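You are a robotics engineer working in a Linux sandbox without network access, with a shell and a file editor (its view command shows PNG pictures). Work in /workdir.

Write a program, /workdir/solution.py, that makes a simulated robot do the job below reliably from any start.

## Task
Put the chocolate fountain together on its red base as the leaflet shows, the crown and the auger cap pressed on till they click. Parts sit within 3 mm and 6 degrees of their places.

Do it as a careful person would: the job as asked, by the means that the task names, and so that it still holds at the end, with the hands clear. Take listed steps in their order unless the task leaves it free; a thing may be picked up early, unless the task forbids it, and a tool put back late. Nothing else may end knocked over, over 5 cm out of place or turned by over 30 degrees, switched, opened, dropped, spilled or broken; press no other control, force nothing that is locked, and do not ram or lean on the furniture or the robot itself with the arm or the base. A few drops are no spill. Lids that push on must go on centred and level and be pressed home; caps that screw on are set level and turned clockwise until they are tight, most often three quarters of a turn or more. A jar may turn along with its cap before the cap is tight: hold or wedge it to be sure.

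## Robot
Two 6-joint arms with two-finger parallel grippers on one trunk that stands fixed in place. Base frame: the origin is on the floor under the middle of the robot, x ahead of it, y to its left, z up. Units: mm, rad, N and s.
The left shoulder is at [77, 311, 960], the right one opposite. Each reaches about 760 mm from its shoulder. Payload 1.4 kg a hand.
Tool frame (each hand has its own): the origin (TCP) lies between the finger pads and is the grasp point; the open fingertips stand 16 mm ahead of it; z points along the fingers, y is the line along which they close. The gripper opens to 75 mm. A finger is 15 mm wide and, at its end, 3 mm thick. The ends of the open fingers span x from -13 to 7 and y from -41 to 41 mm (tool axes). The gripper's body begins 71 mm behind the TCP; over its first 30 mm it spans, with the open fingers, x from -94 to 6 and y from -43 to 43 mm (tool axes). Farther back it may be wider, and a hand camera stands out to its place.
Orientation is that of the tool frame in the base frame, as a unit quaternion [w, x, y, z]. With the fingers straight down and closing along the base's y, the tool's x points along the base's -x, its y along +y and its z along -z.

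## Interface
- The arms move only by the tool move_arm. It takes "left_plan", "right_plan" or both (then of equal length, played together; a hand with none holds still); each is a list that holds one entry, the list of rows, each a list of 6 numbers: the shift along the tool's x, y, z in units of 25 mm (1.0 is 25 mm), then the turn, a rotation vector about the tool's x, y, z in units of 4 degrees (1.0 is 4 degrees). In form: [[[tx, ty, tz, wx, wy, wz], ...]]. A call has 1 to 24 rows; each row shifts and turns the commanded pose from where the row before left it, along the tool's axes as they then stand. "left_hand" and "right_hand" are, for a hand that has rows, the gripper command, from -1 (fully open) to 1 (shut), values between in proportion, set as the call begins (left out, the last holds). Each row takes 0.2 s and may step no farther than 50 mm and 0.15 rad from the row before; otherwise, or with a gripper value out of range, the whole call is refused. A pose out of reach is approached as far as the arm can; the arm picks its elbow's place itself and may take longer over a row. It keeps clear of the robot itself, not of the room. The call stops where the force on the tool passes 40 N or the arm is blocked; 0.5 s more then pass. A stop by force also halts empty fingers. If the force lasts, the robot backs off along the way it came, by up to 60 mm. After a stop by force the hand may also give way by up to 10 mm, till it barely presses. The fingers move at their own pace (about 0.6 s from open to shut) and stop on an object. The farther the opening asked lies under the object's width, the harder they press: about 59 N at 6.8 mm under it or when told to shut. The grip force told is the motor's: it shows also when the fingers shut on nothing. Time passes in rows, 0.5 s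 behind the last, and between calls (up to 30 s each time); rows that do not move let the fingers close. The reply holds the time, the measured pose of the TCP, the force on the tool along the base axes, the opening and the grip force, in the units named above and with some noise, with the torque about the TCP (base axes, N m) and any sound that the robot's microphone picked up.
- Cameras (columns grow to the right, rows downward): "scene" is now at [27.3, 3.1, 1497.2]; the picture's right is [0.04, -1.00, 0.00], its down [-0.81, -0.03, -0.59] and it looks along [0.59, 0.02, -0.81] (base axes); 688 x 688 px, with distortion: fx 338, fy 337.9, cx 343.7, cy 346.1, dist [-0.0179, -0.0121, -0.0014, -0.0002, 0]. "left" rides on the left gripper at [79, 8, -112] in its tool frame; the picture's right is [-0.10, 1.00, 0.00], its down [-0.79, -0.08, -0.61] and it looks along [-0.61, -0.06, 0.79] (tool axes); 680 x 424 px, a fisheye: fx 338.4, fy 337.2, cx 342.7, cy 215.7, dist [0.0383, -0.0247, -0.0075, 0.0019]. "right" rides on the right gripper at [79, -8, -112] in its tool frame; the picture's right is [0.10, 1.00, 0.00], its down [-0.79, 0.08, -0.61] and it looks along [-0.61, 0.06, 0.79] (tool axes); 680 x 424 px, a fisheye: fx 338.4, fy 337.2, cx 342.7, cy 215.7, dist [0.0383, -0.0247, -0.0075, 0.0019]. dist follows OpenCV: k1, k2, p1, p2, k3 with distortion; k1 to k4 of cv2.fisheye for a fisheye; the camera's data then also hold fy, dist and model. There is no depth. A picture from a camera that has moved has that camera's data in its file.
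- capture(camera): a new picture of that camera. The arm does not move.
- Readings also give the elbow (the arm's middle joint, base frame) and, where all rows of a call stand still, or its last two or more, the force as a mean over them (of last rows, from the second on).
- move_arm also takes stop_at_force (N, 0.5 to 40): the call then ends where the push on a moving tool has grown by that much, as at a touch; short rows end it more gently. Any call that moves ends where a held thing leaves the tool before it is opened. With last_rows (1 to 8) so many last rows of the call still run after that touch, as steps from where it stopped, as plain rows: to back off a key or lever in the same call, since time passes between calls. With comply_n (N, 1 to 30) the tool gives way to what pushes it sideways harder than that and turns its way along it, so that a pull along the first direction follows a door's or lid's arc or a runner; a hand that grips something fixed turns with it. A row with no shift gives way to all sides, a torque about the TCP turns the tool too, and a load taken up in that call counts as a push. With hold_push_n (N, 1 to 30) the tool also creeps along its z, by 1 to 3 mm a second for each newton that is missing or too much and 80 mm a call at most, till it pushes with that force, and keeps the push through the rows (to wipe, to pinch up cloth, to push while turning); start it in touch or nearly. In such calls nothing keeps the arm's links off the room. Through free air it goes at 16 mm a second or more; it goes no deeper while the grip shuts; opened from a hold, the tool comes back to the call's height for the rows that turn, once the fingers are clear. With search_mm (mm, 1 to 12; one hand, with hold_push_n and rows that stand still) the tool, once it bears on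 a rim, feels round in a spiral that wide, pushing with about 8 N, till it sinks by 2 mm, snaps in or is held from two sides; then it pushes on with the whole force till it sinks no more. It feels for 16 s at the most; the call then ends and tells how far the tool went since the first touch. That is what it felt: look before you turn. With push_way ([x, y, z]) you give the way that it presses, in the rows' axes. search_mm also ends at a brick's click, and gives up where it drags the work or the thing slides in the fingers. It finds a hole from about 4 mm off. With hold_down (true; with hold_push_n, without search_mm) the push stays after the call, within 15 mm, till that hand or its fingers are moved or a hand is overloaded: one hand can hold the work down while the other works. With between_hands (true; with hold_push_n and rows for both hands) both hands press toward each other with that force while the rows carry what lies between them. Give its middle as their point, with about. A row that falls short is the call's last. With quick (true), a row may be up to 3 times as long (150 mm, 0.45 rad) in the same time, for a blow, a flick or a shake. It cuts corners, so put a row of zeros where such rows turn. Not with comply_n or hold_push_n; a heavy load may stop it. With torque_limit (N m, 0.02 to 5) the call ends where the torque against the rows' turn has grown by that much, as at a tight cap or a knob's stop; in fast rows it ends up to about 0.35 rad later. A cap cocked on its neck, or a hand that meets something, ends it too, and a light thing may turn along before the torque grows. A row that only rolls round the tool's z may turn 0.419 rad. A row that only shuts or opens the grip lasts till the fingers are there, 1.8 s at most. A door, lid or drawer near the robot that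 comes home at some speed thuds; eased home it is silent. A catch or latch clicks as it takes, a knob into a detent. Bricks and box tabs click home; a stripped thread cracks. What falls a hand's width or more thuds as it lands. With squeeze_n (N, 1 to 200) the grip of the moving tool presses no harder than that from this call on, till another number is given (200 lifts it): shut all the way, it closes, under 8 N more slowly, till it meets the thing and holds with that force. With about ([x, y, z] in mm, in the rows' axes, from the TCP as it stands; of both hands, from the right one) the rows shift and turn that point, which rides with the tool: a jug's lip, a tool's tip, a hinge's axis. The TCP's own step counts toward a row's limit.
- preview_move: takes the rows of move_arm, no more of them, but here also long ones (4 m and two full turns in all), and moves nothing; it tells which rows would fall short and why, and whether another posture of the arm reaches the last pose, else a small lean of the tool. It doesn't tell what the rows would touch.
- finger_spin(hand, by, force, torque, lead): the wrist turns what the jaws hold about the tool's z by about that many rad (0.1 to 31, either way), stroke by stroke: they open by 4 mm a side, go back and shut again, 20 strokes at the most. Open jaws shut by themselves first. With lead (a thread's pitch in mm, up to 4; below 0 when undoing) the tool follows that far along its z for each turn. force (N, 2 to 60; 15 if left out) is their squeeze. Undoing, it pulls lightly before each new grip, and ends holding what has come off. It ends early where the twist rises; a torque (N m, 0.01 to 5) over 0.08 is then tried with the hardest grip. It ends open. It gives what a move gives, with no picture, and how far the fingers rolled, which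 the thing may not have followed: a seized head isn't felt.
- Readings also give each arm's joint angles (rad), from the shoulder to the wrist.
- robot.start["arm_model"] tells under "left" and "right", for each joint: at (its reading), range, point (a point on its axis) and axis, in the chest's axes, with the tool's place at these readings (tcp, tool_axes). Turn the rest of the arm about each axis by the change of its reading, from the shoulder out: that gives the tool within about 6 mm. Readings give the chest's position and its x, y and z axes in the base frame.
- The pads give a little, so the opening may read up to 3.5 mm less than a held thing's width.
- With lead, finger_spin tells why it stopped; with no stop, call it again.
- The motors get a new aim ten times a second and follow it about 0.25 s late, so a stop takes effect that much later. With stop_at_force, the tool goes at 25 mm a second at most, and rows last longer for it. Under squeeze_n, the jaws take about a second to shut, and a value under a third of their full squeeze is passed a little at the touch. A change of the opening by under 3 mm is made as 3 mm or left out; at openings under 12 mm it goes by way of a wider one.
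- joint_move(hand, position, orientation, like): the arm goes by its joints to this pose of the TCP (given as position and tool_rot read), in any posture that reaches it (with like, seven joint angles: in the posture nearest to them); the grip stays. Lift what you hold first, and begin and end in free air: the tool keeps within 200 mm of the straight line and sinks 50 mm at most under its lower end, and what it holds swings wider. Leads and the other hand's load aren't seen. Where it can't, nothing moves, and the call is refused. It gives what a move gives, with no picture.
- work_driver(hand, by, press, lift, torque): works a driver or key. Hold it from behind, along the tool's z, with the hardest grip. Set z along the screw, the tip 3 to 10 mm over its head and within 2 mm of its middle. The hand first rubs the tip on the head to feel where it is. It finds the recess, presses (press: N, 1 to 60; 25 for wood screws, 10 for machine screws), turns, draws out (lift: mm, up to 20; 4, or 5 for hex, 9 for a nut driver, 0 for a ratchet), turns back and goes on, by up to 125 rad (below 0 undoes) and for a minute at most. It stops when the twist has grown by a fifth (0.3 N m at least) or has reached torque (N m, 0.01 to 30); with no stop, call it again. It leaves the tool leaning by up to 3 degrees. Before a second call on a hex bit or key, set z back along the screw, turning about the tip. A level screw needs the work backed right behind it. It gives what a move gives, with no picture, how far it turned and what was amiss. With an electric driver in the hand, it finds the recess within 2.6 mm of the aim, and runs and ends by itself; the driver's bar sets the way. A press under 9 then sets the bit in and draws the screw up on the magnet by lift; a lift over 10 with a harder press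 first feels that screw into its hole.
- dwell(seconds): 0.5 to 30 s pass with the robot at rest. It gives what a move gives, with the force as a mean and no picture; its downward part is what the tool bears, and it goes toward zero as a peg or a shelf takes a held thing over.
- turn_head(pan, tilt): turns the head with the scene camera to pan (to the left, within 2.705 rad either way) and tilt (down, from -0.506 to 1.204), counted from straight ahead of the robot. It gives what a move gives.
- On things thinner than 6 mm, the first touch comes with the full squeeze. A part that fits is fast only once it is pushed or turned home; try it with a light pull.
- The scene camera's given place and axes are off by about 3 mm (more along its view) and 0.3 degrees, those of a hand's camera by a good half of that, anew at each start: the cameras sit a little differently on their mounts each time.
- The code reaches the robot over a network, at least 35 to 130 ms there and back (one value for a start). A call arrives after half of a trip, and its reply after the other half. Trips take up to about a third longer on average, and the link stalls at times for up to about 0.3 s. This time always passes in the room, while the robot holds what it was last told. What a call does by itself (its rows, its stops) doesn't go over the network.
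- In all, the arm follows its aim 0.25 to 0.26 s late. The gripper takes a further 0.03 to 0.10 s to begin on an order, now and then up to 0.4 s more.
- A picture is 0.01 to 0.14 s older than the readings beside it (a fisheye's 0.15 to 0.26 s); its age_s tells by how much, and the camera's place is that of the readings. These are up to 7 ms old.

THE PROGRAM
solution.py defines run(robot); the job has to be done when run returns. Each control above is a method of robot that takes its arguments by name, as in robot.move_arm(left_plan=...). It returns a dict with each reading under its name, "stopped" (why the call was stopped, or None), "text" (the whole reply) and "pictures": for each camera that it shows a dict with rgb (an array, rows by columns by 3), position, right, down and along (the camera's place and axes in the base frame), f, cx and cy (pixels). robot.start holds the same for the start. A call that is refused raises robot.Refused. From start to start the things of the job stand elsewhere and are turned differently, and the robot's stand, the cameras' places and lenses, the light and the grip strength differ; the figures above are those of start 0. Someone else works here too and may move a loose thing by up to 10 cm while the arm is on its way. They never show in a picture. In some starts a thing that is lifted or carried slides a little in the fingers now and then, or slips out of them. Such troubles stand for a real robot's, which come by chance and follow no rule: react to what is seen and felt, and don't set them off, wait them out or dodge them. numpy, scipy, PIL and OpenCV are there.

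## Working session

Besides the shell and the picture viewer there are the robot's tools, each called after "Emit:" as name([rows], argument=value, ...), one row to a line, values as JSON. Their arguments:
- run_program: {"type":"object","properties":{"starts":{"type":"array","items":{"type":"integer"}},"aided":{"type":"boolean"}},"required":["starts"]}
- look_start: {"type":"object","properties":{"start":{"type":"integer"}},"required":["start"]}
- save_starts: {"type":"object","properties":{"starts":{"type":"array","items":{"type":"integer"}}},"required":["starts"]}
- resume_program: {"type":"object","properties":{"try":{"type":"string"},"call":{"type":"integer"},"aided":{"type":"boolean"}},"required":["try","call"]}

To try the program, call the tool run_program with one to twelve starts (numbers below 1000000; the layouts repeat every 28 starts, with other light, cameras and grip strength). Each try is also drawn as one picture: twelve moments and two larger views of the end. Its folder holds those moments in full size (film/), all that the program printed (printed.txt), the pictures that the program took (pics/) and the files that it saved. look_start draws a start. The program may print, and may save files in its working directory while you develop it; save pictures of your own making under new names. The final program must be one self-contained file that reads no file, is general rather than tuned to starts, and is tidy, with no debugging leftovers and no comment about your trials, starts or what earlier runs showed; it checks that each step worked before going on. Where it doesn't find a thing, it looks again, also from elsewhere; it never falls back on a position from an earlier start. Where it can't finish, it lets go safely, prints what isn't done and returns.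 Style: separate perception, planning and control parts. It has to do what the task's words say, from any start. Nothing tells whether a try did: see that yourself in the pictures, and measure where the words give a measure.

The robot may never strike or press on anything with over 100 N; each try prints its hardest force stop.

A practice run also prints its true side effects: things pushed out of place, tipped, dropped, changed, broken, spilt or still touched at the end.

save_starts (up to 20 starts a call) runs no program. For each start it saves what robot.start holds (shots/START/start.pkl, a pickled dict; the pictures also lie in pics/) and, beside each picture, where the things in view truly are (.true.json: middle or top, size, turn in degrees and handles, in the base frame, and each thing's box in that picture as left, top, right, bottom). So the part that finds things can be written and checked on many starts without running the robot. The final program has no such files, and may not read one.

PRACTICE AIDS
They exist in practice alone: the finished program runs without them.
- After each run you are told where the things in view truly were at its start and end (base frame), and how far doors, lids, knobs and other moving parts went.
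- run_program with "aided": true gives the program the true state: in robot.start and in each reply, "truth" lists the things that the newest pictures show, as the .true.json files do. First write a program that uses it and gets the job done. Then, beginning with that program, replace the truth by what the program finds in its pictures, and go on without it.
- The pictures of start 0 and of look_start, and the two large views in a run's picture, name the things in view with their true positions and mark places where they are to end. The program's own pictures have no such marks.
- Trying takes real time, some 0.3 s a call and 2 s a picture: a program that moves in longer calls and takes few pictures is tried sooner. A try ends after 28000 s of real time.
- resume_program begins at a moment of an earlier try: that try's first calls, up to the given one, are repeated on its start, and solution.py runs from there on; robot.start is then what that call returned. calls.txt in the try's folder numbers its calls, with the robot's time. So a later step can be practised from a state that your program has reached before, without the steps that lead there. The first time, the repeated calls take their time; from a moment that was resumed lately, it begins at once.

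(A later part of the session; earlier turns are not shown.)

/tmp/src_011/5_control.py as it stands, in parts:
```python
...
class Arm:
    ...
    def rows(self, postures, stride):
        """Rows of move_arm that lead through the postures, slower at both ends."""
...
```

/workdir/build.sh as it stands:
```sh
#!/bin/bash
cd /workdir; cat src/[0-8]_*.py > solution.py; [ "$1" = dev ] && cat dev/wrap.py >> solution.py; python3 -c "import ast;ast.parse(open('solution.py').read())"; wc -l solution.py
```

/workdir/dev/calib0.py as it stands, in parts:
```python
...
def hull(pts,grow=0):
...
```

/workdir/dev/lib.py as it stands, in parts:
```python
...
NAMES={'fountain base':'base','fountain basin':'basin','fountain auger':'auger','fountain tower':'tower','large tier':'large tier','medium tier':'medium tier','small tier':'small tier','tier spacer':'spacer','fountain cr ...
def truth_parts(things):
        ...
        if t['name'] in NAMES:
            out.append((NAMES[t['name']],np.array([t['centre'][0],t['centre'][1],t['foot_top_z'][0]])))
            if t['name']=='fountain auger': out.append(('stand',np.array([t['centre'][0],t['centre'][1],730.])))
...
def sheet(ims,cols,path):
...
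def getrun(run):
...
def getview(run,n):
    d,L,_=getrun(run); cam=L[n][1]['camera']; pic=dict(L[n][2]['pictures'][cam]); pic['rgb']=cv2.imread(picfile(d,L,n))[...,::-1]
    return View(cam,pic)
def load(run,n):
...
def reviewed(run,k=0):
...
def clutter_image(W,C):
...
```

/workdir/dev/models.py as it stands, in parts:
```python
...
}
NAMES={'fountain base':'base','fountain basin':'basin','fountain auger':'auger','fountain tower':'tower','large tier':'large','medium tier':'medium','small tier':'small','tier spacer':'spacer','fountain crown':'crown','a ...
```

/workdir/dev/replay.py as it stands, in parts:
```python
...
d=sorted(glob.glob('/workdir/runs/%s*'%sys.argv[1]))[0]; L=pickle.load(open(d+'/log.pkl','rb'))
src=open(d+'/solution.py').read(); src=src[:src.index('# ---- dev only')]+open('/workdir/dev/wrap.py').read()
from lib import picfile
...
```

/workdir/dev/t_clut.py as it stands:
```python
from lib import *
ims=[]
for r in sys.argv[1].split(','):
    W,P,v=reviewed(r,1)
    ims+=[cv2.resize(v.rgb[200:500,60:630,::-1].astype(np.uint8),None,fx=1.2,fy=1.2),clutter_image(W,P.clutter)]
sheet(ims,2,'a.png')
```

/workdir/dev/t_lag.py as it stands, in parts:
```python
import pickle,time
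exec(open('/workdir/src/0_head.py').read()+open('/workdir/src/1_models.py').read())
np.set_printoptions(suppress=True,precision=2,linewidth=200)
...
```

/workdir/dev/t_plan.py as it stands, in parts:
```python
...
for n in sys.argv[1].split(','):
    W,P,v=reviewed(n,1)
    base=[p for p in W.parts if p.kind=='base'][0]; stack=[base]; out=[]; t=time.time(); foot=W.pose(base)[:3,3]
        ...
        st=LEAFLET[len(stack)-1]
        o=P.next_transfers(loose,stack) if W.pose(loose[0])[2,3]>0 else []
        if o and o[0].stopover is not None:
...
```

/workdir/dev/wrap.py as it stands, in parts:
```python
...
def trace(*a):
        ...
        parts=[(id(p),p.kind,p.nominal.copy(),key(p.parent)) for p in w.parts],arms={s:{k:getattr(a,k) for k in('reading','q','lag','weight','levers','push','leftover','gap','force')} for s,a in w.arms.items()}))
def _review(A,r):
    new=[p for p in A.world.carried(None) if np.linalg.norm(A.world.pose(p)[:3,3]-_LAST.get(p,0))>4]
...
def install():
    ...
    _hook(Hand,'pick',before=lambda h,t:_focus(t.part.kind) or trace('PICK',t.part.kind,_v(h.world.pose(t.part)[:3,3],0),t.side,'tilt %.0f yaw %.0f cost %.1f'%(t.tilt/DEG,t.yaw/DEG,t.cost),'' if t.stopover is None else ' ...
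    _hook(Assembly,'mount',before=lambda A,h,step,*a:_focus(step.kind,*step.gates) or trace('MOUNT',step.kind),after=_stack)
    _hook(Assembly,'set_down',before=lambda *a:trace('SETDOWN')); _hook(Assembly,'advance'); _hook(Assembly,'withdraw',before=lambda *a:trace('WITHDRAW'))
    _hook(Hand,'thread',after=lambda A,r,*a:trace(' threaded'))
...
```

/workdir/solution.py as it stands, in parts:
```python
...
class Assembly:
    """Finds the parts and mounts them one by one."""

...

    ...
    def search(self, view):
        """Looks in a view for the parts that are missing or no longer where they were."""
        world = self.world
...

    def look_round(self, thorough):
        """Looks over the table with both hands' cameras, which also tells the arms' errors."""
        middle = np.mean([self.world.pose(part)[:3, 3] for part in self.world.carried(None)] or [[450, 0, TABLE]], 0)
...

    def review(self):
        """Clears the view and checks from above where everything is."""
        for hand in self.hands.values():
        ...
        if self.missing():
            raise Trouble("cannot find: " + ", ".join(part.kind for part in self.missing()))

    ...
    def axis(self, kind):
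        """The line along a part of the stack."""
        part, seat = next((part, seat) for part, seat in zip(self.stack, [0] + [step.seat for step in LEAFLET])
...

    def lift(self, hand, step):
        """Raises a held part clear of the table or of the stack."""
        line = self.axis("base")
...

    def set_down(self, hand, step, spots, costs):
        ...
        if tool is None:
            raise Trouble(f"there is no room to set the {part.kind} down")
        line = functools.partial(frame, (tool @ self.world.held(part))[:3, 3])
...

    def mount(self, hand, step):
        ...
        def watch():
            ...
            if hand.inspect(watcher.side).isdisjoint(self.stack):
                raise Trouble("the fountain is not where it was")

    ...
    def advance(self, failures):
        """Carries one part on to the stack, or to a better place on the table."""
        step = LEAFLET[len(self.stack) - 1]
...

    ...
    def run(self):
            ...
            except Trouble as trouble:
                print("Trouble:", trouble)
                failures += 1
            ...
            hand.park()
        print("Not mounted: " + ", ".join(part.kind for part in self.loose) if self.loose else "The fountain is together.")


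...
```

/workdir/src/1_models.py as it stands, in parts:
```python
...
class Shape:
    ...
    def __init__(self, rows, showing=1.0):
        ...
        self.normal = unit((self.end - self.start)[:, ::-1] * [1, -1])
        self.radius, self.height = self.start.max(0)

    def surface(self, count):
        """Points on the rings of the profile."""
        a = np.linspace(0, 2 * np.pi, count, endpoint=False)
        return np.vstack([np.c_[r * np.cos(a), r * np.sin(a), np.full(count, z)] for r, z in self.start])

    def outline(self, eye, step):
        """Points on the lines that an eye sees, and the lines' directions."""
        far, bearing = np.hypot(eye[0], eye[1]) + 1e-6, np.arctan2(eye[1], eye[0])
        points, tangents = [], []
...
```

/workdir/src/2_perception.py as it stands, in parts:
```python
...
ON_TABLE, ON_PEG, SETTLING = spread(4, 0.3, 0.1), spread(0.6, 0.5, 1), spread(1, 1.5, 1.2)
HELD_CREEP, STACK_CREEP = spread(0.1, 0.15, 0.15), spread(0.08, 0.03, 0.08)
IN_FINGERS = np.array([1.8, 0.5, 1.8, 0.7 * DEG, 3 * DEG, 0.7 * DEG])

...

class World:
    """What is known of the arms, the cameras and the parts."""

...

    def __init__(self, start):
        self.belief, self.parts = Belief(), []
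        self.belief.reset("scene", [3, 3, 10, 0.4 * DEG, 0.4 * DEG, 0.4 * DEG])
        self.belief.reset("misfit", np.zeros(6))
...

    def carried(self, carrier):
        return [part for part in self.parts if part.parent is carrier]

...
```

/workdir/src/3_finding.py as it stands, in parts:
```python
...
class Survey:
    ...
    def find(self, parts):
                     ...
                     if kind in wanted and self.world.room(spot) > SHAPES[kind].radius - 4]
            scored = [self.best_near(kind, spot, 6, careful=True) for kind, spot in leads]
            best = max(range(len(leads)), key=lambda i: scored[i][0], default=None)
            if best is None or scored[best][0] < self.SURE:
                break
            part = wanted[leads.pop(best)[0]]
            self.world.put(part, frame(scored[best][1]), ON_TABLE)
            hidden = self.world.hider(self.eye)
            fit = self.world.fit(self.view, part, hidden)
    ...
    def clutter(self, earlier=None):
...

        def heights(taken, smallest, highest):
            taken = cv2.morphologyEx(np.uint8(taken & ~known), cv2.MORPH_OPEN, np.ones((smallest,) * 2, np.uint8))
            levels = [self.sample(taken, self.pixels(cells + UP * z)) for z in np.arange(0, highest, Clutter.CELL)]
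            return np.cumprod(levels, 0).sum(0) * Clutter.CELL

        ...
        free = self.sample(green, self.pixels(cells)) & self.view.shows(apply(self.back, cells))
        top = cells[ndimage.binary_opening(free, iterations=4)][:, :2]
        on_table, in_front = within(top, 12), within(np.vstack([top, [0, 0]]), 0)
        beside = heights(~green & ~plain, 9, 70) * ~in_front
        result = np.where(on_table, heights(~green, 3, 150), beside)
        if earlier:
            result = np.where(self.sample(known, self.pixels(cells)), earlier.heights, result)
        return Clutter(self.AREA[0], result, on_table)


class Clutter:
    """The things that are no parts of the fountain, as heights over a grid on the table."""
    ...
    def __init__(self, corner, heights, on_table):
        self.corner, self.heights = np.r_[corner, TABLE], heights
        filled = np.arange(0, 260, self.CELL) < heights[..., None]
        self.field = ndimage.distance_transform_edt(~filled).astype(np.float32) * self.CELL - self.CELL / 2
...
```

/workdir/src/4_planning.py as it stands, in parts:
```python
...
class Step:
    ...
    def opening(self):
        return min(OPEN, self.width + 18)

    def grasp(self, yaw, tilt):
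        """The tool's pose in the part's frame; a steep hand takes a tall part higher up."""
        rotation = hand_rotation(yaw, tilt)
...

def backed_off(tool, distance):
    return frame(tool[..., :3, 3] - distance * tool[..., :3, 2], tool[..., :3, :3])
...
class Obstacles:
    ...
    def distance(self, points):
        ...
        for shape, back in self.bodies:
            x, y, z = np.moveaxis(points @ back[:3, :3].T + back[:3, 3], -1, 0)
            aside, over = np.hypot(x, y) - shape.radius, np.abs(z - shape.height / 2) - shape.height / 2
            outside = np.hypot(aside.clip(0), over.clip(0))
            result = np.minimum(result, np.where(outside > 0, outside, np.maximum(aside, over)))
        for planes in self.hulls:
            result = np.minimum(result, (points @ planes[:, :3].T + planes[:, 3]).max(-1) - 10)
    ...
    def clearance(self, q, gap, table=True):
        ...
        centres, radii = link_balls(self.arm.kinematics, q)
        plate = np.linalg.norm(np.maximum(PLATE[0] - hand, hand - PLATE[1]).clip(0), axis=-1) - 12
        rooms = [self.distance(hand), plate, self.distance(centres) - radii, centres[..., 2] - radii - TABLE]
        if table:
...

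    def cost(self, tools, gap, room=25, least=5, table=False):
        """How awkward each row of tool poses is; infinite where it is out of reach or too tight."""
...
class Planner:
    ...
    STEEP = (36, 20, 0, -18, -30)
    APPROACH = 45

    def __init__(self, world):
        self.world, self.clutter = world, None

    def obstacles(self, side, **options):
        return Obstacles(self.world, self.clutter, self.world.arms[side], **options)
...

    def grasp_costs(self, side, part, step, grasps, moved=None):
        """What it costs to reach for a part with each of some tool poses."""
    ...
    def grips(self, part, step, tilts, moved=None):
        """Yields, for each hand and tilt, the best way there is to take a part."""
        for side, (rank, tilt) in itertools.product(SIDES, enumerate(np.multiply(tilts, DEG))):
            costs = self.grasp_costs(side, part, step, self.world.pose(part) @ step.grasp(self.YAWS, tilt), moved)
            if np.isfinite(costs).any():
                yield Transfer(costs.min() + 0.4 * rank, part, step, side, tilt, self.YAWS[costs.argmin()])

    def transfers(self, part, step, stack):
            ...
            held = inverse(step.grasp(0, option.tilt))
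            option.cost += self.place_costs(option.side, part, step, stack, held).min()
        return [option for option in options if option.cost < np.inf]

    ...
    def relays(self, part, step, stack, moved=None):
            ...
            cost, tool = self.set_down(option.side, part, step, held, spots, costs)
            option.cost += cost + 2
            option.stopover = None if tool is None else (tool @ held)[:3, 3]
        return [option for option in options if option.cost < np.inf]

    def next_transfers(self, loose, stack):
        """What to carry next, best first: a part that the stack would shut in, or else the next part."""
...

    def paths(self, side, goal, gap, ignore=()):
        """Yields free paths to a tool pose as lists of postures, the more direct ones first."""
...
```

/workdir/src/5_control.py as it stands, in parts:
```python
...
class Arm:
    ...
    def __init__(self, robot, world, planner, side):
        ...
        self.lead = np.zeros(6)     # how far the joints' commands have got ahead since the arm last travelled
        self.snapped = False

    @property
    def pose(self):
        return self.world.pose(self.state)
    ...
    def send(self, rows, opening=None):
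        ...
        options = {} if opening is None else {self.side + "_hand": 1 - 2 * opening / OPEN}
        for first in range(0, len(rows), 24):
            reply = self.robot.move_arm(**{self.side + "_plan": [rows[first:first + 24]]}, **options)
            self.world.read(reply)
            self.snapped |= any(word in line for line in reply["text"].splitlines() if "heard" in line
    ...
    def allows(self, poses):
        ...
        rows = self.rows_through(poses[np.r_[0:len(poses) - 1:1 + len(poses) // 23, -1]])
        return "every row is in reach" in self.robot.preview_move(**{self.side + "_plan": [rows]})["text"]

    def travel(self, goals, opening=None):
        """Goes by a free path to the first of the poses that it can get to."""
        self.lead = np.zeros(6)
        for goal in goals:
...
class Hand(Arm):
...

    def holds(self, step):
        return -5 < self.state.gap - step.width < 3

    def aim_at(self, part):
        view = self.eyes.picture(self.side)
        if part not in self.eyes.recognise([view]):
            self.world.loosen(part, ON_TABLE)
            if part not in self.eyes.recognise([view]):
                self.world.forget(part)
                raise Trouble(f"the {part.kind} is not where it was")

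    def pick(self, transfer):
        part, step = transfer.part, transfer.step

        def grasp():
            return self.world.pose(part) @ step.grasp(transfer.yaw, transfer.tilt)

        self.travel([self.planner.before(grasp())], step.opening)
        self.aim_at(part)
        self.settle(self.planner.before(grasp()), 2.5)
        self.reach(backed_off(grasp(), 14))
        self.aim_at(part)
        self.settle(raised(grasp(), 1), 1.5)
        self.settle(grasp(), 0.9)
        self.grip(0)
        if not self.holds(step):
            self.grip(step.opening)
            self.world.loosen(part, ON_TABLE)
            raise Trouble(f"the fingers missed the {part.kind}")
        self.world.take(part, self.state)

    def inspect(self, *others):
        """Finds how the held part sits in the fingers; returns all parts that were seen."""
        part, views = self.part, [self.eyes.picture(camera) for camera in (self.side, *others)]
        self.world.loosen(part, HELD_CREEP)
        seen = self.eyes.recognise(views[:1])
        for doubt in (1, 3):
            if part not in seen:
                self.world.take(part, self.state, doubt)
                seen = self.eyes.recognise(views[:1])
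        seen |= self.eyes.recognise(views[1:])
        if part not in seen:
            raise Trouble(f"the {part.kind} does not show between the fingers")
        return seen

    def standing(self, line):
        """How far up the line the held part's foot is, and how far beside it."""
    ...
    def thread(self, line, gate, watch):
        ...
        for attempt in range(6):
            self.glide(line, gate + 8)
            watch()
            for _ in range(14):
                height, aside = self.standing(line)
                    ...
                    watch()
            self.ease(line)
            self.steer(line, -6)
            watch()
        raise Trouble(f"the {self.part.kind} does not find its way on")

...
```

```bash
cd /workdir/dev; export OMP_NUM_THREADS=1 OPENBLAS_NUM_THREADS=1; cat > t_clut2.py <<'E'
"clutter map against the true foreign things, over the saved starts"
from lib import *
ims=[]; show=[int(a) for a in sys.argv[1].split(',')]
for s in range(28):
    st=pickle.load(open('/workdir/shots/%d/start.pkl'%s,'rb')); T=json.load(open('/workdir/shots/%d/pics/000_scene.true.json'%s)); T=T if isinstance(T,list) else T['things']
    W=World(st); v=View('scene',st['pictures']['scene'])
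    for k,p in truth_parts(T): W.put(Part(k),frame(p),ON_TABLE)
    W.observe(v); S=Survey(W,v); C=S.clutter(); out=[]
    for t in T:
        if t['name'] in NAMES or t['name']=='peg stand' or not t.get('foot_top_z'): continue
        top=np.r_[t['centre'][:2],t['foot_top_z'][1]]; d=C.distance(top[None])[0]
        if d>8 and abs(top[1])<600: out.append('%s%s h%d d%.0f'%(t['name'].split()[-1],top[:2].round(),top[2]-730,d))
    print(s,' '.join(out))
    if s in show: ims+=[cv2.resize(v.rgb[200:470,20:400,::-1].astype(np.uint8),None,fx=1.35,fy=1.35),cv2.resize((255*S.colours['table'][200:470,20:400,None]*np.ones(3)).astype(np.uint8),None,fx=1.35,fy=1.35),clutter_image(W,C)[:,:400]]
sheet(ims,3,'a.png')
E
python3 t_clut2.py 20,3,9
```

```text
0 plunger[510. 413.] h88 d30
1 plunger[510. 363.] h88 d38
2 plunger[510. 413.] h88 d15
3 plunger[460. 413.] h88 d35
4 
5 plunger[510. 413.] h88 d10
6 plunger[510. 263.] h88 d24
7 plunger[510. 463.] h88 d15
8 plunger[460. 413.] h88 d35
9 plunger[460. 413.] h88 d35
10 plunger[510. 313.] h88 d35
11 plunger[460. 313.] h88 d35
12 plunger[510. 313.] h88 d29
13 
14 plunger[460. 413.] h88 d24
15 
16 
17 leaflet[639.  33.] h265 d111
18 barrel[500. 412.] h127 d10
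19 
20 
21 spring[250. 383.] h68 d10 plunger[360. 363.] h88 d9
22 
23 plunger[410. 413.] h88 d38
24 
25 plunger[510. 313.] h88 d15
26 plunger[460. 313.] h88 d41
27 plunger[460. 413.] h88 d28
```

View /workdir/dev/a.png

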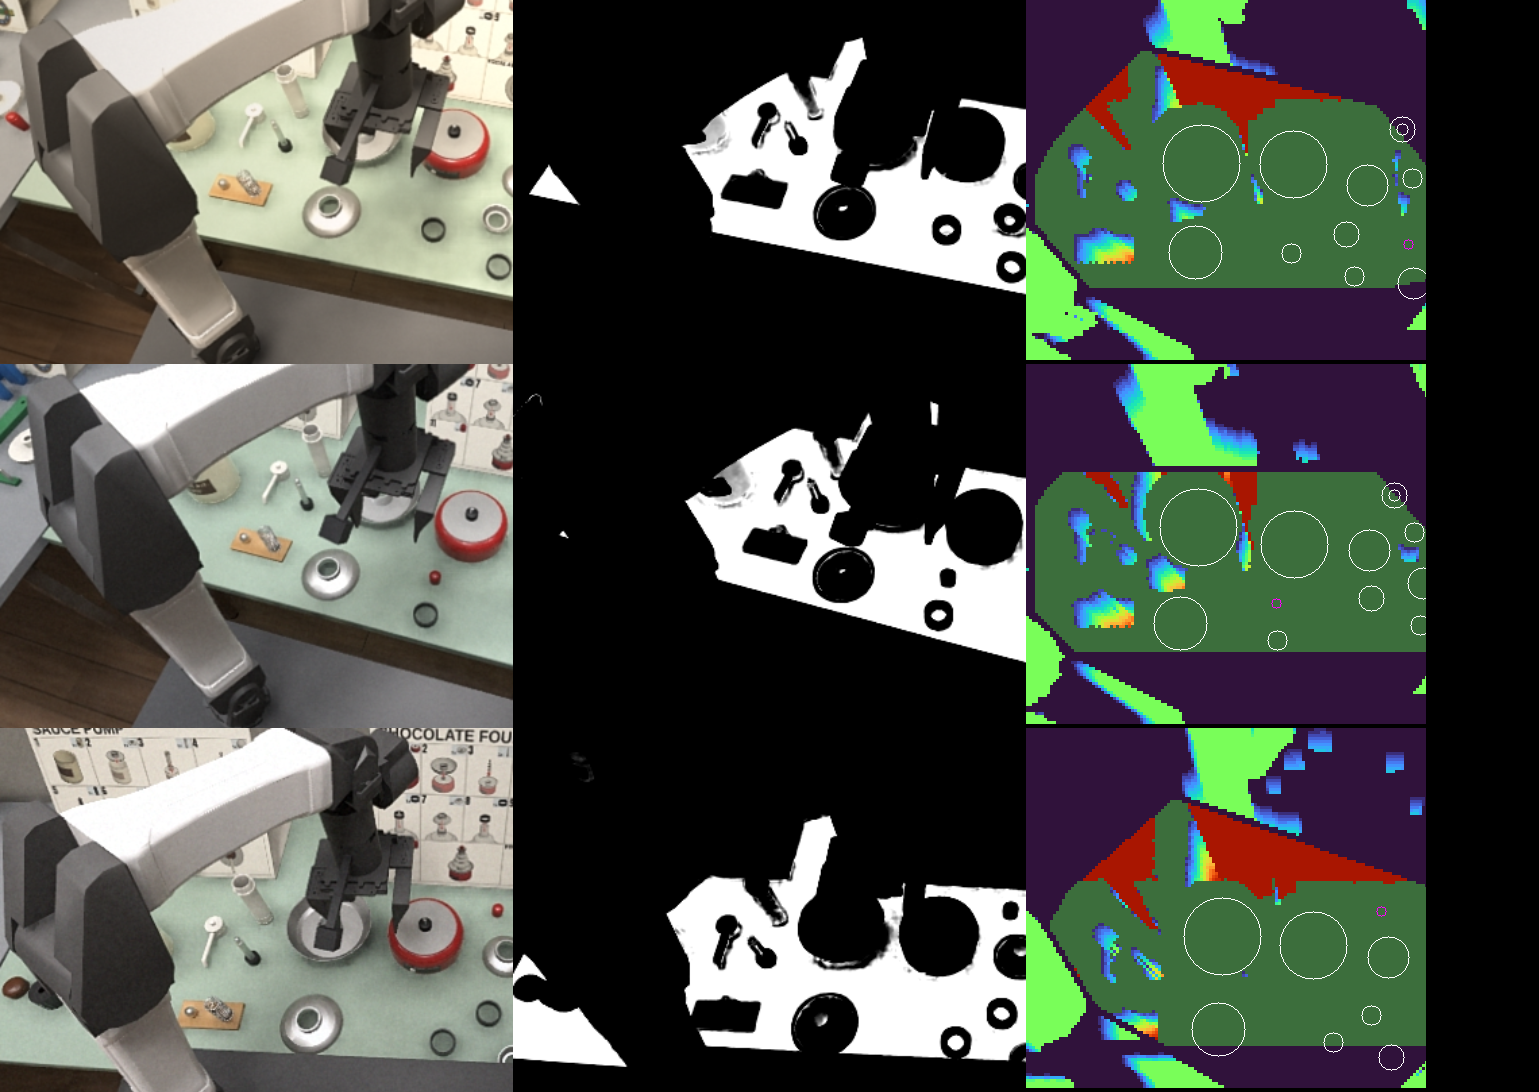

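```bash
cd /workdir; python3 - <<'E'
import json,glob
for s in (17,20):
  for f in glob.glob('/workdir/shots/%d/pics/*scene*.true.json'%s):
    T=json.load(open(f)); T=T if isinstance(T,list) else T['things']
    for t in T:
        if any(w in t['name'] for w in ('base','switch','leaflet')): print({k:v for k,v in t.items() if k!='box'})
E
ls runs/013_start48; sed -n '55,62p' runs/013_start48/calls.txt | cut -c1-160; grep -n "travel\|grip " runs/013_start48/trace.txt | sed -n 9,16p
```

```text
{'name': 'fountain base', 'centre': [427.0, 44.0, 772.0], 'size': [140.0, 140.0, 84.0], 'yaw': 99.0, 'tilt': 0, 'foot_top_z': [730.0, 814.0]}
{'name': 'leaflet', 'centre': [639.0, 33.0, 863.0], 'size': [420.0, 193.0, 265.0], 'yaw': -90.0, 'tilt': 0, 'foot_top_z': [730.0, 995.0]}
{'name': 'fountain base', 'centre': [413.0, 44.0, 772.0], 'size': [140.0, 140.0, 84.0], 'yaw': -94.0, 'tilt': 0, 'foot_top_z': [730.0, 814.0]}
calls.txt
film
film.png
log.pkl
pics
printed.txt
snap.pkl
solution.py
trace.txt
55 84.2 s move_arm
56 84.5 s preview_move
57 88.2 s move_arm
58 88.3 s capture
59 88.4 s capture
60 88.8 s preview_move
61 92.6 s move_arm
62 92.8 s preview_move
15:[24]  travel right 316,-73,905 yaw 56 tilt 2
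17:[27]  travel right 325,-449,1008 yaw 11 tilt 22
21:[30]  travel right 404,205,801 yaw 36 tilt 45
24:[49]  grip right 0 gap 43.0 at 433.2,221.6,756.1 lead -1.6,2.0,1.7
28:[55]  travel right 412,38,861 yaw 48 tilt 45
29:[57]  travel left 331,151,869 yaw -54 tilt 41
35:[61]  travel left 321,448,1007 yaw -11 tilt 23
36:[63]  travel right 320,-448,995 yaw 15 tilt 24
```

```bash
cd /workdir/dev; export OMP_NUM_THREADS=1 OPENBLAS_NUM_THREADS=1; python3 - <<'E'
from lib import *
d,L,S=getrun('013_start48')
for n in range(275,284):
    name,kw,r=L[n]
    print(n,name,len(kw.get('right_plan',[[]])[0]),r.get('time'),r.get('right_position'),r.get('right_finger_gap'),r.get('right_grip_force'),[l for l in r['text'].split('\n') if 'heard' in l or 'stop' in l])
E
```

```text
275 move_arm 3 374.6 [241.1, 229.4, 768.0] 61.0 0.0 []
276 move_arm 4 376.1 [241.2, 229.6, 768.1] 42.0 58.9 []
277 move_arm 3 377.3 [241.0, 228.5, 768.5] 42.0 59.4 []
278 move_arm 4 378.6 [240.8, 225.7, 779.2] 42.0 58.8 []
279 move_arm 5 379.9 [244.3, 232.4, 819.5] 2.0 0.0 ['stopped in row 5 (right hand): the held thing left the tool; the commanded pose is now the measured one']
280 preview_move 15 None None None None []
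281 move_arm 24 385.8 [375.3, -280.8, 1024.4] 0.0 45.4 []
282 move_arm 8 387.9 [321.1, -444.6, 1010.2] 0.0 44.9 []
283 capture 0 None None None None []
```

```bash
cd /workdir; cp -r src /tmp/src_013; python3 - <<'E'
import re
def sub(path,old,new,count=1):
    s=open(path).read(); assert s.count(old)>=1,(path,old[:60]); assert count!=1 or s.count(old)==1,(path,'many',old[:60]); open(path,'w').write(s.replace(old,new))
M,P,F,L,C,J=['src/%s.py'%n for n in ('1_models','2_perception','3_finding','4_planning','5_control','6_job')]
sub(M,'''        self.radius, self.height = self.start.max(0)
''','''        self.radius, self.height = self.start.max(0)
        stout = np.maximum(self.start, [min(self.radius, 13), -np.inf])
        self.hull = ConvexHull(np.vstack([stout, stout * [-1, 1]])).equations

    def distance(self, points):
        """Roughly how far points are outside the body's convex hull."""
        flat = np.stack([np.hypot(points[..., 0], points[..., 1]), points[..., 2]], -1)
        planes = self.hull[self.hull[:, 0] > -1e-6]
        return (flat @ planes[:, :2].T + planes[:, 2]).max(-1)
''')
# clutter
sub(F,'''        def heights(taken, smallest, highest):
            taken = cv2.morphologyEx(np.uint8(taken & ~known), cv2.MORPH_OPEN, np.ones((smallest,) * 2, np.uint8))
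''','''        def heights(taken, smallest, highest):
            taken = cv2.erode(np.uint8(taken & ~known), np.ones((smallest,) * 2, np.uint8))
            taken = cv2.dilate(taken, np.ones((smallest + 2,) * 2, np.uint8))
''')
sub(F,'''        top = cells[ndimage.binary_opening(free, iterations=4)][:, :2]
''','''        free, covered = ndimage.binary_opening(free, iterations=4), self.sample(known, self.pixels(cells))
        top = cells[free][:, :2]
''')
sub(F,'''        if earlier:
            result = np.where(self.sample(known, self.pixels(cells)), earlier.heights, result)
''','''        if earlier:
            result = np.where(covered, earlier.heights, result)
        # Behind the last of the table that shows, the leaflets lean back.
        behind = (np.cumsum((free | covered)[::-1], 0)[::-1] == 0) & free.any(0)
        result = np.maximum(result, np.minimum(np.cumsum(behind, 0) * 3 * Clutter.CELL, 270))
''')
sub(F,"np.arange(0, 260, self.CELL) <","np.arange(0, 340, self.CELL) <")
sub(F,'''            scored = [self.best_near(kind, spot, 6, careful=True) for kind, spot in leads]
            best = max(range(len(leads)), key=lambda i: scored[i][0], default=None)
            if best is None or scored[best][0] < self.SURE:
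                break
            part = wanted[leads.pop(best)[0]]
            self.world.put(part, frame(scored[best][1]), ON_TABLE)
''','''            matches = [self.best_near(kind, spot, 6, careful=True) for kind, spot in leads]
            scores = [score - 0.15 * self.world.misses(kind, spot) for (kind, _), (score, spot) in zip(leads, matches)]
            if max(scores, default=0) < self.SURE:
                break
            best = np.argmax(scores)
            part = wanted[leads.pop(best)[0]]
            self.world.put(part, frame(matches[best][1]), ON_TABLE)
''')
sub(P,'''        self.belief, self.parts = Belief(), []
''','''        self.belief, self.parts, self.missed = Belief(), [], []
''')
sub(P,'''    def carried(self, carrier):
''','''    def miss(self, part):
        """A close look has not shown the part where it was taken to be."""
        self.missed.append((part.kind, self.pose(part)[:3, 3]))
        self.forget(part)

    def misses(self, kind, spot):
        return sum(kind == other and np.linalg.norm(spot - place) < 12 for other, place in self.missed)

    def carried(self, carrier):
''')
sub(P,'''HELD_CREEP, STACK_CREEP = spread(0.1, 0.15, 0.15), spread(0.08, 0.03, 0.08)
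''','''ASKEW, MOVED = spread(3, 8, 4), spread(45, 0, 0)
HELD_CREEP, STACK_CREEP, WOBBLE = spread(0.1, 0.15, 0.15), spread(0.08, 0.03, 0.08), spread(0.2, 0.1, 0.4)
''')
s=open(P).read()
s+='''
    def follow(self, view, carrier):
        """Fits a part and all that rests on it anew, as it may have been moved; returns whether they showed."""
        prior = self.belief.mean.copy(), self.belief.cov.copy()
        group, hidden = [carrier, *self.carried(carrier)], self.hider(self.pose(view)[:3, 3])
        for doubt in (MOVED, MOVED / 5):
            self.loosen(carrier, doubt)
            group.sort(key=lambda part: -len(self.lines(view, part, hidden)[0]))
            if good_share([self.fit(view, part, self.hider(self.pose(view)[:3, 3])) for part in group]) > 0.6:
                return True
        self.belief.mean, self.belief.cov = prior
        return False
'''
open(P,'w').write(s)
sub(P,'''class World:
''','''def good_share(fits):
    """How many of the lines in sight belong to good fits."""
    fits = [fit for fit in fits if fit]
    return sum(fit.points for fit in fits if fit.good) / max(1, sum(fit.points for fit in fits))


class World:
''')
# planning
sub(L,"self.width + 18)","self.width + 14)")
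sub(L,'''def backed_off(''','''STEP_OF = {step.kind: step for step in LEAFLET}


def backed_off(''')
s=open(L).read(); s=s.replace("]\n\n\nSTEP_OF","]\nSTEP_OF"); open(L,'w').write(s)
sub(L,'''            x, y, z = np.moveaxis(points @ back[:3, :3].T + back[:3, 3], -1, 0)
            aside, over = np.hypot(x, y) - shape.radius, np.abs(z - shape.height / 2) - shape.height / 2
            outside = np.hypot(aside.clip(0), over.clip(0))
            result = np.minimum(result, np.where(outside > 0, outside, np.maximum(aside, over)))
''','''            own = points @ back[:3, :3].T + back[:3, 3]
            near = np.abs(own - UP * shape.height / 2).max(-1) < max(shape.radius, shape.height / 2) + 2 * self.FAR
            result[near] = np.minimum(result[near], shape.distance(own[near]))
''')
sub(L,"axis=-1) - 12\n","axis=-1) - 6\n")
sub(L,"room=25, least=5,","room=25, least=4,")
sub(L,'''    APPROACH = 45

    def __init__(self, world):
        self.world, self.clutter = world, None
''','''    APPROACH = 45
    TIGHT = 4       # the cost from which a grip is worth avoiding

    def __init__(self, world):
        self.world, self.clutter = world, None
''')
sub(L,'''    def grasp_costs(self''','''    def lookouts(self, part, step, grasp):
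        """Poses, best first, for a look at a part from where the hand cannot meet it, were it moved."""
        before = self.before(grasp)
        top = apply(self.world.pose(part), part.shape.surface(8))[:, 2].max()
        rise = top + 10 - apply(before, hand_points(round(step.opening)))[:, 2].min()
        return [raised(before, rise), before] if rise > 5 and part.parent not in self.world.carried(None)[:0] else [before]

    def grasp_costs(self''')
s=open(L).read(); s=s.replace(" if rise > 5 and part.parent not in self.world.carried(None)[:0] else"," if rise > 5 else"); open(L,'w').write(s)
sub(L,'''        for side, (rank, tilt) in itertools.product(SIDES, enumerate(np.multiply(tilts, DEG))):
''','''        for tilt, side in itertools.product(np.multiply(tilts, DEG), SIDES):
''')
sub(L,"yield Transfer(costs.min() + 0.4 * rank,","yield Transfer(costs.min(),")
sub(L,'''            option.cost += self.place_costs(option.side, part, step, stack, held).min()
''','''            option.cost += self.place_costs(option.side, part, step, stack, held).min() + step.dislike(option.tilt)
''')
sub(L,'''            option.cost += cost + 2
''','''            option.cost += cost + 2 + step.dislike(option.tilt)
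''')
sub(L,'''    def grasp(self, yaw, tilt):
''','''    def dislike(self, tilt):
        """What it costs to grip with another tilt than the best."""
        return 0.5 * np.sqrt(abs(tilt / DEG - self.tilts[0]) / 5)

    def grasp(self, yaw, tilt):
''')
old=open(L).read(); a=old.index("    def next_transfers("); b=old.index("    def paths(")
new='''    def rescues(self, part, step, stack, moved):
        """Ways to get a part out now that will be shut in once other parts have moved."""
        later = np.inf
        for option in self.grips(part, step, step.tilts + self.STEEP, moved):
            later = min(later, option.cost)
            if later < self.TIGHT:
                return []
        if all(option.cost > later - 1 for option in self.grips(part, step, step.tilts[:1] + self.STEEP)):
            return []
        return self.relays(part, step, stack, moved)

    def next_transfers(self, loose, stack, look_ahead):
        """What to carry next, best first: a part that the stack would shut in, or else the next part."""
        steps, base, moved = LEAFLET[len(stack) - 1:], self.world.pose(stack[0]), {}
        known = [(part, step) for part, step in zip(loose, steps) if part in self.world.parts]
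        for part, step in known if look_ahead else ():
            if moved and (options := self.rescues(part, step, stack, moved)):
                return cheapest(options)
            moved[part] = raised(base, step.seat)
        parts = [part for part, step in known if step.kind == steps[0].kind]
        parts = [part for part in parts if part.parent is stack[0]] or parts
        options = cheapest(option for part in parts for option in self.transfers(part, steps[0], stack))
        if not options or options[0].cost > self.TIGHT + 1:
            options += [option for part in parts for option in self.relays(part, steps[0], stack)]
        return cheapest(options)

'''
open(L,'w').write(old[:a]+new+old[b:])
# control
sub(C,'''        self.snapped = False

    @property
    def pose''','''        self.opening = OPEN         # what the fingers were last opened to
        self.snapped = False

    @property
    def pose''')
sub(C,'''        for first in range(0, len(rows), 24):
            reply = self.robot.move_arm(**{self.side + "_plan": [rows[first:first + 24]]}, **options)
''','''        self.opening = opening or self.opening
        for first in range(0, len(rows), 24):
            try:
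                reply = self.robot.move_arm(**{self.side + "_plan": [rows[first:first + 24]]}, **options)
            except self.robot.Refused as refusal:
                raise Trouble(f"the {self.side} arm refused to move: {refusal}") from refusal
''')
sub(C,'''        return "every row is in reach" in self.robot.preview_move(**{self.side + "_plan": [rows]})["text"]
''','''        try:
            return "every row is in reach" in self.robot.preview_move(**{self.side + "_plan": [rows]})["text"]
        except self.robot.Refused:
            return False
''')
old=open(C).read(); a=old.index("    def holds(self, step)"); b=old.index("    def standing(")
new='''    def aim_at(self, part):
        view = self.eyes.picture(self.side)
        if part not in self.eyes.recognise([view]):
            self.world.loosen(part, ON_TABLE)
            if part not in self.eyes.recognise([view]):
                self.world.miss(part)
                raise Trouble(f"the {part.kind} is not where it was")

    def pick(self, transfer):
        part, step, planner = transfer.part, transfer.step, self.planner

        def grasp():
            return self.world.pose(part) @ step.grasp(transfer.yaw, transfer.tilt)

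        self.travel(planner.lookouts(part, step, grasp()), step.opening)
        self.aim_at(part)
        self.settle(planner.before(grasp()), 2.5)
        self.reach(backed_off(grasp(), 14))
        self.aim_at(part)
        self.settle(raised(grasp(), 1), 1.5)
        self.settle(grasp(), 0.9)
        self.grip(0)
        if not -5 < self.state.gap - step.width < 3:
            self.world.loosen(part, ON_TABLE)
            raise Trouble(f"the fingers missed the {part.kind}")
        self.world.take(part, self.state)

    def inspect(self, *others):
        """Finds how the held part sits in the fingers; returns all parts that were seen."""
        part, views = self.part, [self.eyes.picture(camera) for camera in (self.side, *others)]
        self.world.loosen(part, HELD_CREEP)
        seen = self.eyes.recognise(views[:1])
        for doubt in (1, 3):
            if part not in seen:
                self.world.take(part, self.state, doubt)
                seen = self.eyes.recognise(views[:1])
        seen |= self.eyes.recognise(views[1:])
        if part not in seen:
            raise Trouble(f"the {part.kind} does not show between the fingers")
        return seen

'''
open(C,'w').write(old[:a]+new+old[b:])
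sub(C,'''            self.glide(line, gate + 8)
            watch()
''','''            self.glide(line, gate + 8)
            watch(afresh=attempt > 0)
''')
sub(C,'''            self.steer(line, -6)
            watch()
''','''            self.steer(line, -6)
''')
sub(C,'''            self.ease(line)
            watch()
        return False
''','''            self.ease(line)
            watch(afresh=True)
        return False
''')
E
cat > src/6_job.py <<'E'


# ============================================================== The job

class Assembly:
    """Finds the parts and mounts them one by one."""

    ATTEMPTS = 9    # moves that may pass without a part being mounted
    PRESSING = np.arange(3, 28, 3)

    def __init__(self, robot):
        self.world = World(robot.start)
        self.planner, self.eyes = Planner(self.world), Eyes(robot, self.world)
        self.hands = {side: Hand(robot, self.world, self.planner, self.eyes, side) for side in SIDES}
        self.base, self.stand = Part("base"), Part("stand")
        self.stack, self.loose = [self.base], [Part(step.kind) for step in LEAFLET]
        for side in SIDES:
            self.world.fit_fingers(View(side, robot.start["pictures"][side]))

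    @property
    def step(self):
        return LEAFLET[len(self.stack) - 1]

    def built(self, kind):
        return next(part for part in self.stack if part.kind == kind)

    def axis(self, kind):
        """The line along a part of the stack."""
        part, seat = self.built(kind), STEP_OF[kind].seat if kind in STEP_OF else 0
        return lambda: self.world.pose(part) @ frame(-UP * seat)

    # ---------------------------------------------------------- keeping track of the parts

    def missing(self):
        return [part for part in [self.base, *self.loose] if part not in self.world.parts]

    def search(self, view):
        """Looks in a view for the parts that are missing or no longer where they were."""
        world, fits = self.world, self.world.observe(view)
        doubted = [part for part, fit in fits.items() if not fit.good and part.parent is None]
        if world.carried(self.base):
            doubted = [part for part in doubted if part is not self.base]
            in_sight = [fits[part] for part in self.stack if part in fits]
            if in_sight and good_share(in_sight) < 0.3:
                world.follow(view, self.base)
        wanted = [self.stand if part.kind == "auger" else part for part in self.missing()]
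        places = {part: world.pose(part) for part in doubted}
        for part in places:
            world.forget(part)
        wanted = [part for part in dict.fromkeys([*places, *wanted]) if part not in world.parts]
        if wanted:
            for part in Survey(world, view).find(wanted):
                if part in places:
                    world.put(part, places[part], ON_TABLE)
        for part in self.missing():
            if part.kind == "auger" and self.stand in world.parts:
                world.put(part, raised(world.pose(self.stand), 10), ON_PEG, self.stand)

    def look_round(self, thorough, attempt):
        """Looks over the table with both hands' cameras, which also tells the arms' errors."""
        middle = np.mean([self.world.pose(part)[:3, 3] for part in self.world.carried(None)] or [[450, 0, TABLE]], 0)
        middle[0] += (0, -130, 110)[attempt % 3]
        for hand, inward in zip(self.hands.values(), (-1, 1)):
            for yaw, aside in ((40, -100), (5, 0), (75, 60), (95, -150))[:3 if thorough else 4]:
                if hand.part is None and (thorough or self.missing()):
                    with contextlib.suppress(Trouble):
                        target = middle + [0, aside * inward, 0]
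                        hand.travel(self.planner.overlook(hand.side, target, yaw * inward * DEG)[:6])
                    self.search(self.eyes.picture(hand.side))
            hand.park()

    def review(self, attempt):
        """Clears the view and checks from above where everything is."""
        for hand in self.hands.values():
            hand.park()
        scene, first = self.eyes.picture("scene"), self.planner.clutter is None
        self.search(scene)
        if first or self.missing():
            self.planner.clutter = Survey(self.world, scene).clutter(self.planner.clutter)
            self.look_round(first, attempt)
            self.world.observe(scene)
        self.planner.clutter = Survey(self.world, scene).clutter(None if first else self.planner.clutter)
        if self.base in self.missing() or all(part in self.missing() for part in self.loose
                                              if part.kind == self.step.kind):
            raise Trouble("cannot find: " + ", ".join(part.kind for part in self.missing()))

    def in_place(self, part):
        """Whether the part, as last seen, sits where the present step wants it."""
        placed = inverse(self.world.pose(self.base)) @ self.world.pose(part)
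        off = np.linalg.norm(placed[:3, 3] - UP * (self.step.seat + 1))
        return off < 3 and angle_between(placed[:3, 2], UP) < 6 * DEG

    def shows_after_release(self, part):
        views = [self.eyes.picture(side) for side in SIDES]
        if part in self.eyes.recognise(views):
            return True
        self.world.loosen(part, ASKEW)
        return part in self.eyes.recognise(views)

    # ---------------------------------------------------------- moving the parts

    def lift(self, hand):
        """Raises a held part clear of the table or of the stack."""
        if self.base in self.world.parts and hand.standing(self.axis("base"))[1] < 25:
            hand.glide(self.axis("base"), self.step.hover + 5)
        else:
            start = hand.pose
            for height in (6, 15, self.planner.APPROACH):
                hand.reach(raised(start, height))

    def set_down(self, hand, spot=None):
        """Stands the held part on the table, at a given spot or at a handy one."""
        part, step = hand.part, STEP_OF[hand.part.kind]
        spots, costs = self.planner.handy_spots(part, step, self.stack) if spot is None else ([spot], [0])
        tool = self.planner.set_down(hand.side, part, step, self.world.held(part), spots, np.minimum(costs, 50))[1]
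        if tool is None:
            raise Trouble(f"there is no room to set the {part.kind} down")
        line = functools.partial(frame, (tool @ self.world.held(part))[:3, 3])

        def watch(afresh):
            self.world.take(part, hand.state)
            hand.inspect()

        hand.travel([raised(tool, self.planner.APPROACH)])
        watch(afresh=True)
        if not hand.sink(line, 0, watch):
            raise Trouble(f"the {part.kind} does not come down on the table")
        hand.ease(line)
        hand.release(step, frame(np.r_[self.world.pose(part)[:2, 3], TABLE]), None)
        hand.aim_at(part)

    def mount(self, hand):
        """Lowers the held part on to the stack while the other hand's camera watches."""
        world, step, part, watcher = self.world, self.step, hand.part, self.hands[opposite(hand.side)]

        def watch(afresh=False):
            if afresh:
                world.take(part, hand.state)
            for other in self.stack:
                wobbles = afresh and other.kind in step.gates and other is not self.base
                world.loosen(other, WOBBLE if wobbles else STACK_CREEP)
            if hand.inspect(watcher.side).isdisjoint(self.stack):
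                raise Trouble("the fountain is not where it was")

        foot = world.pose(self.base)[:3, 3]
        costs = self.planner.place_costs(hand.side, part, step, self.stack, world.held(part))
        hand.travel(ranked(carrying(world.held(part), foot + UP * (step.hover + 5), self.planner.YAWS), costs)[:4])
        watcher.travel(self.planner.watch(watcher.side, step, foot)[:8], OPEN)
        watch(afresh=True)
        hand.snapped, hand.stall = False, 0.0
        for kind, gate in step.gates.items():
            line = self.axis(kind)
            hand.thread(line, gate, watch)
        seated = hand.sink(line, step.seat, watch)
        hand.ease(line)
        near = hand.standing(line)[0] < step.seat + 10
        if step.clicks and near and not hand.snapped:
            hand.press(hand.pose, self.PRESSING)
        if not near or step.clicks and not hand.snapped:
            raise Trouble(f"the {part.kind} does not go home")
        hand.release(step, line() @ frame(UP * step.seat), self.base)
        if not (self.in_place(part) if self.shows_after_release(part) else seated):
            if not hand.snapped:
                raise Trouble(f"the {part.kind} does not sit in its place")
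        self.add_to_stack(part)

    def add_to_stack(self, part):
        self.loose[self.loose.index(part)] = self.loose[0]
        del self.loose[0]
        self.stack.append(part)
        if part.kind == "tower":    # it has righted the auger
            self.world.put(self.built("auger"), self.world.pose(part), ON_PEG, self.base)

    def advance(self, attempt):
        """Carries one part on to the stack, or to a better place on the table."""
        self.review(attempt)
        hand, stopover = next((hand for hand in self.hands.values() if hand.part), None), None
        if hand is None:
            transfers = self.planner.next_transfers(self.loose, self.stack, look_ahead=attempt < 4)
            if not transfers:
                raise Trouble(f"the {self.step.kind} is out of reach")
            transfer = transfers[attempt // 2 % len(transfers)]
            hand, stopover = self.hands[transfer.side], transfer.stopover
            hand.pick(transfer)
            self.lift(hand)
            hand.inspect()
            direct = stopover is None
        else:
            direct = hand.part.kind == self.step.kind and attempt % 2
        if direct:
            self.mount(hand)
        else:
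            self.set_down(hand, stopover)

    def withdraw(self, hand):
        """Gets a hand out from among the things after any trouble."""
        hand.lead, hand.stall = np.zeros(6), 0.0
        if hand.part and hand.state.gap > 4:
            return self.lift(hand)
        if hand.part:
            self.world.forget(hand.part)
        if hand.state.gap < hand.opening - 4:
            hand.grip(hand.opening)
        if self.planner.obstacles(hand.side).clearance(hand.state.q, hand.state.gap) < 20:
            hand.reach(self.planner.before(hand.pose))

    def tries(self, action, *arguments):
        """Does an action, and clears the hands if it goes wrong."""
        try:
            action(*arguments)
        except Trouble as trouble:
            print("Trouble:", trouble)
            for hand in self.hands.values():
                with contextlib.suppress(Trouble):
                    self.withdraw(hand)

    def run(self):
        attempt = 0
        while self.loose and attempt < self.ATTEMPTS:
            left = len(self.loose)
            self.tries(self.advance, attempt)
            attempt = attempt + 1 if len(self.loose) == left else 0
        for hand in 3 * list(self.hands.values()):
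            self.tries(self.set_down, hand) if hand.part else self.tries(hand.park)
        if self.loose:
            print("Not mounted:", ", ".join(part.kind for part in self.loose))
        else:
            print("The fountain is together.")


def run(robot):
    Assembly(robot).run()
E
python3 - <<'E'
s=open('/workdir/dev/wrap.py').read()
s=s.replace("before=lambda A,h,step,*a:_focus(step.kind,*step.gates) or trace('MOUNT',step.kind)","before=lambda A,h:_focus(A.step.kind,*A.step.gates) or trace('MOUNT',A.step.kind)")
s=s.replace("def _review(A,r):","def _review(A,r,*a):")
s=s.replace("_hook(Assembly,'withdraw',before=lambda *a:trace('WITHDRAW'))","_hook(Assembly,'withdraw',before=lambda A,h:trace('WITHDRAW',h.side,h.state.gap))\n    _hook(Assembly,'shows_after_release',after=lambda A,r,p:(r and A.in_place(p)) or trace('NOT SEEN SEATED',r)); _hook(World,'follow',after=lambda w,r,*a:trace('NOT THERE, follow',r))")
open('/workdir/dev/wrap.py','w').write(s)
s=open('/workdir/dev/t_plan.py').read()
s=s.replace("P.next_transfers(loose,stack)","P.next_transfers(loose,stack,True)").replace("W,P,v=reviewed(n,1)","W,P,v=reviewed(n.split(':')[0],int((n+':1').split(':')[1]))")
open('/workdir/dev/t_plan.py','w').write(s)
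E
./build.sh dev; cd dev; export OMP_NUM_THREADS=1 OPENBLAS_NUM_THREADS=1; python3 t_plan.py 013_start48:3,012_start29,012_start45,012_start49,013_start31
```

```text
1934 solution.py
013_start48:3 [350.  34.] 28s spa:r48 2.7 | RELAY spacer [224.   2.]->[472. 176.] l-18 8.3 | RELAY crown [ 192. -115.]->[ 328. -184.] r-30 6.4
012_start29 [507.  24.] 11s RELAY cap [622. -21.]->[ 592. -112.] r48 5.2
012_start45 [434.  45.] 14s RELAY small tier [ 210. -210.]->[328. 272.] l-18 5.5 | cap:r48 4.8
012_start49 [403.  44.] 10s RELAY crown [279.  48.]->[ 280. -136.] r20 3.9 | spa:r48 2.3 | cap:l48 2.3
013_start31 [520.  87.] 6s 
```

```bash
cd /workdir/dev; export OMP_NUM_THREADS=1 OPENBLAS_NUM_THREADS=1; python3 t_plan.py 013_start48:2 & python3 t_clut2.py 17,9 | grep -v '^[0-9]* $' | head -30 | paste -sd'|'; cat > t_follow.py <<'E'
from lib import *
rng=np.random.default_rng(1)
for run,ks in (('013_start31',(1,2,3,5,8,10)),('013_start48',(3,4,8))):
    for k in ks:
        out=[]
        for t in range(4):
            W,P,v=reviewed(run,k); base=[p for p in W.parts if p.kind=='base'][0]; true=W.pose(base)[:3,3]
            a=rng.uniform(0,7); r=(15,40,70,100)[t]; base.nominal=frame([r*np.cos(a),r*np.sin(a),0])@base.nominal
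            fits=W.observe(v); g=good_share([fits.get(p) for p in [base]+W.carried(base)]); t0=time.time(); ok=W.follow(v,base)
            out.append('%d: share %.2f %s %.1f %.1fs'%(r,g,ok,np.linalg.norm(W.pose(base)[:3,3]-true),time.time()-t0))
        print(run,k,len(W.carried(base)),' | '.join(out),flush=True)
E
python3 t_follow.py; wait
```

```text
0 plunger[510. 413.] h88 d12|1 plunger[510. 363.] h88 d35|3 plunger[460. 413.] h88 d28|7 plunger[510. 463.] h88 d12|9 plunger[460. 413.] h88 d10|11 plunger[460. 313.] h88 d28|12 plunger[510. 313.] h88 d22|21 spring[250. 383.] h68 d10|26 plunger[460. 313.] h88 d10|27 plunger[460. 413.] h88 d19
013_start31 1 1 15: share 0.00 True 0.3 0.1s | 40: share 0.14 True 0.5 0.1s | 70: share 0.00 True 0.5 0.1s | 100: share 0.00 True 0.9 0.0s
013_start31 2 2 15: share 0.09 True 0.2 0.1s | 40: share 0.09 True 0.2 0.1s | 70: share 0.00 True 0.6 0.1s | 100: share 0.00 True 0.1 0.1s
013_start31 3 3 15: share 0.09 True 0.5 0.1s | 40: share 0.00 True 0.2 0.1s | 70: share 0.00 True 0.3 0.1s | 100: share 0.00 True 0.6 0.1s
013_start31 5 5 15: share 0.10 True 0.4 0.1s | 40: share 0.00 True 0.3 0.1s | 70: share 0.00 True 0.6 0.1s | 100: share 0.00 True 0.8 0.1s
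013_start31 8 8 15: share 0.43 True 0.3 0.1s | 40: share 0.00 True 0.3 0.1s | 70: share 0.00 True 0.5 0.1s | 100: share 0.00 True 0.5 0.1s
013_start48:2 [350.  34.] 17s RELAY spacer [224.   2.]->[592. 248.] l20 7.4 | spa:r48 2.7 | RELAY crown [ 192. -115.]->[ 328. -184.] r-30 6.4
013_start31 10 9 15: share 0.00 True 0.7 0.1s | 40: share 0.00 True 0.8 0.1s | 70: share 0.00 True 0.7 0.1s | 100: share 0.00 True 3.1 0.1s
013_start48 3 1 15: share 0.00 True 0.9 0.0s | 40: share 0.00 True 1.0 0.0s | 70: share 0.00 True 0.7 0.0s | 100: share 0.00 True 0.6 0.1s
013_start48 4 2 15: share 0.00 True 0.7 0.1s | 40: share 0.00 True 0.9 0.1s | 70: share 0.00 True 0.4 0.1s | 100: share 0.00 True 1.0 0.1s
013_start48 8 5 15: share 0.48 True 0.3 0.1s | 40: share 0.00 True 0.4 0.1s | 70: share 0.00 True 0.4 0.1s | 100: share 0.00 True 0.3 0.1s
```

```bash
cd /workdir; python3 - <<'E'
def sub(path,old,new):
    s=open(path).read(); assert s.count(old)==1,(path,old[:60]); open(path,'w').write(s.replace(old,new))
F='src/3_finding.py'
sub(F,'''        def heights(taken, smallest, highest):
            taken = cv2.erode(np.uint8(taken & ~known), np.ones((smallest,) * 2, np.uint8))
            taken = cv2.dilate(taken, np.ones((smallest + 2,) * 2, np.uint8))
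''','''        def heights(taken, thinnest, highest):
            taken = ndimage.binary_opening(taken & ~known, np.ones((thinnest, thinnest)))
            patches = ndimage.label(taken, np.ones((3, 3)))[0]
            taken = ndimage.binary_dilation(taken & (np.bincount(patches.ravel()) > 25)[patches], iterations=2)
''')
sub(F,"heights(~green, 3, 150)","heights(~green, 1, 150)")
sub('src/6_job.py',"good_share(in_sight) < 0.3","good_share(in_sight) < 0.5")
E
cd dev; export OMP_NUM_THREADS=1 OPENBLAS_NUM_THREADS=1; python3 t_clut2.py 17 | grep -v '^[0-9]* $' | head -30 | paste -sd'|'; python3 t_clut.py 013_start48,012_start45,012_start29
```

```text
21 spring[250. 383.] h68 d10
```

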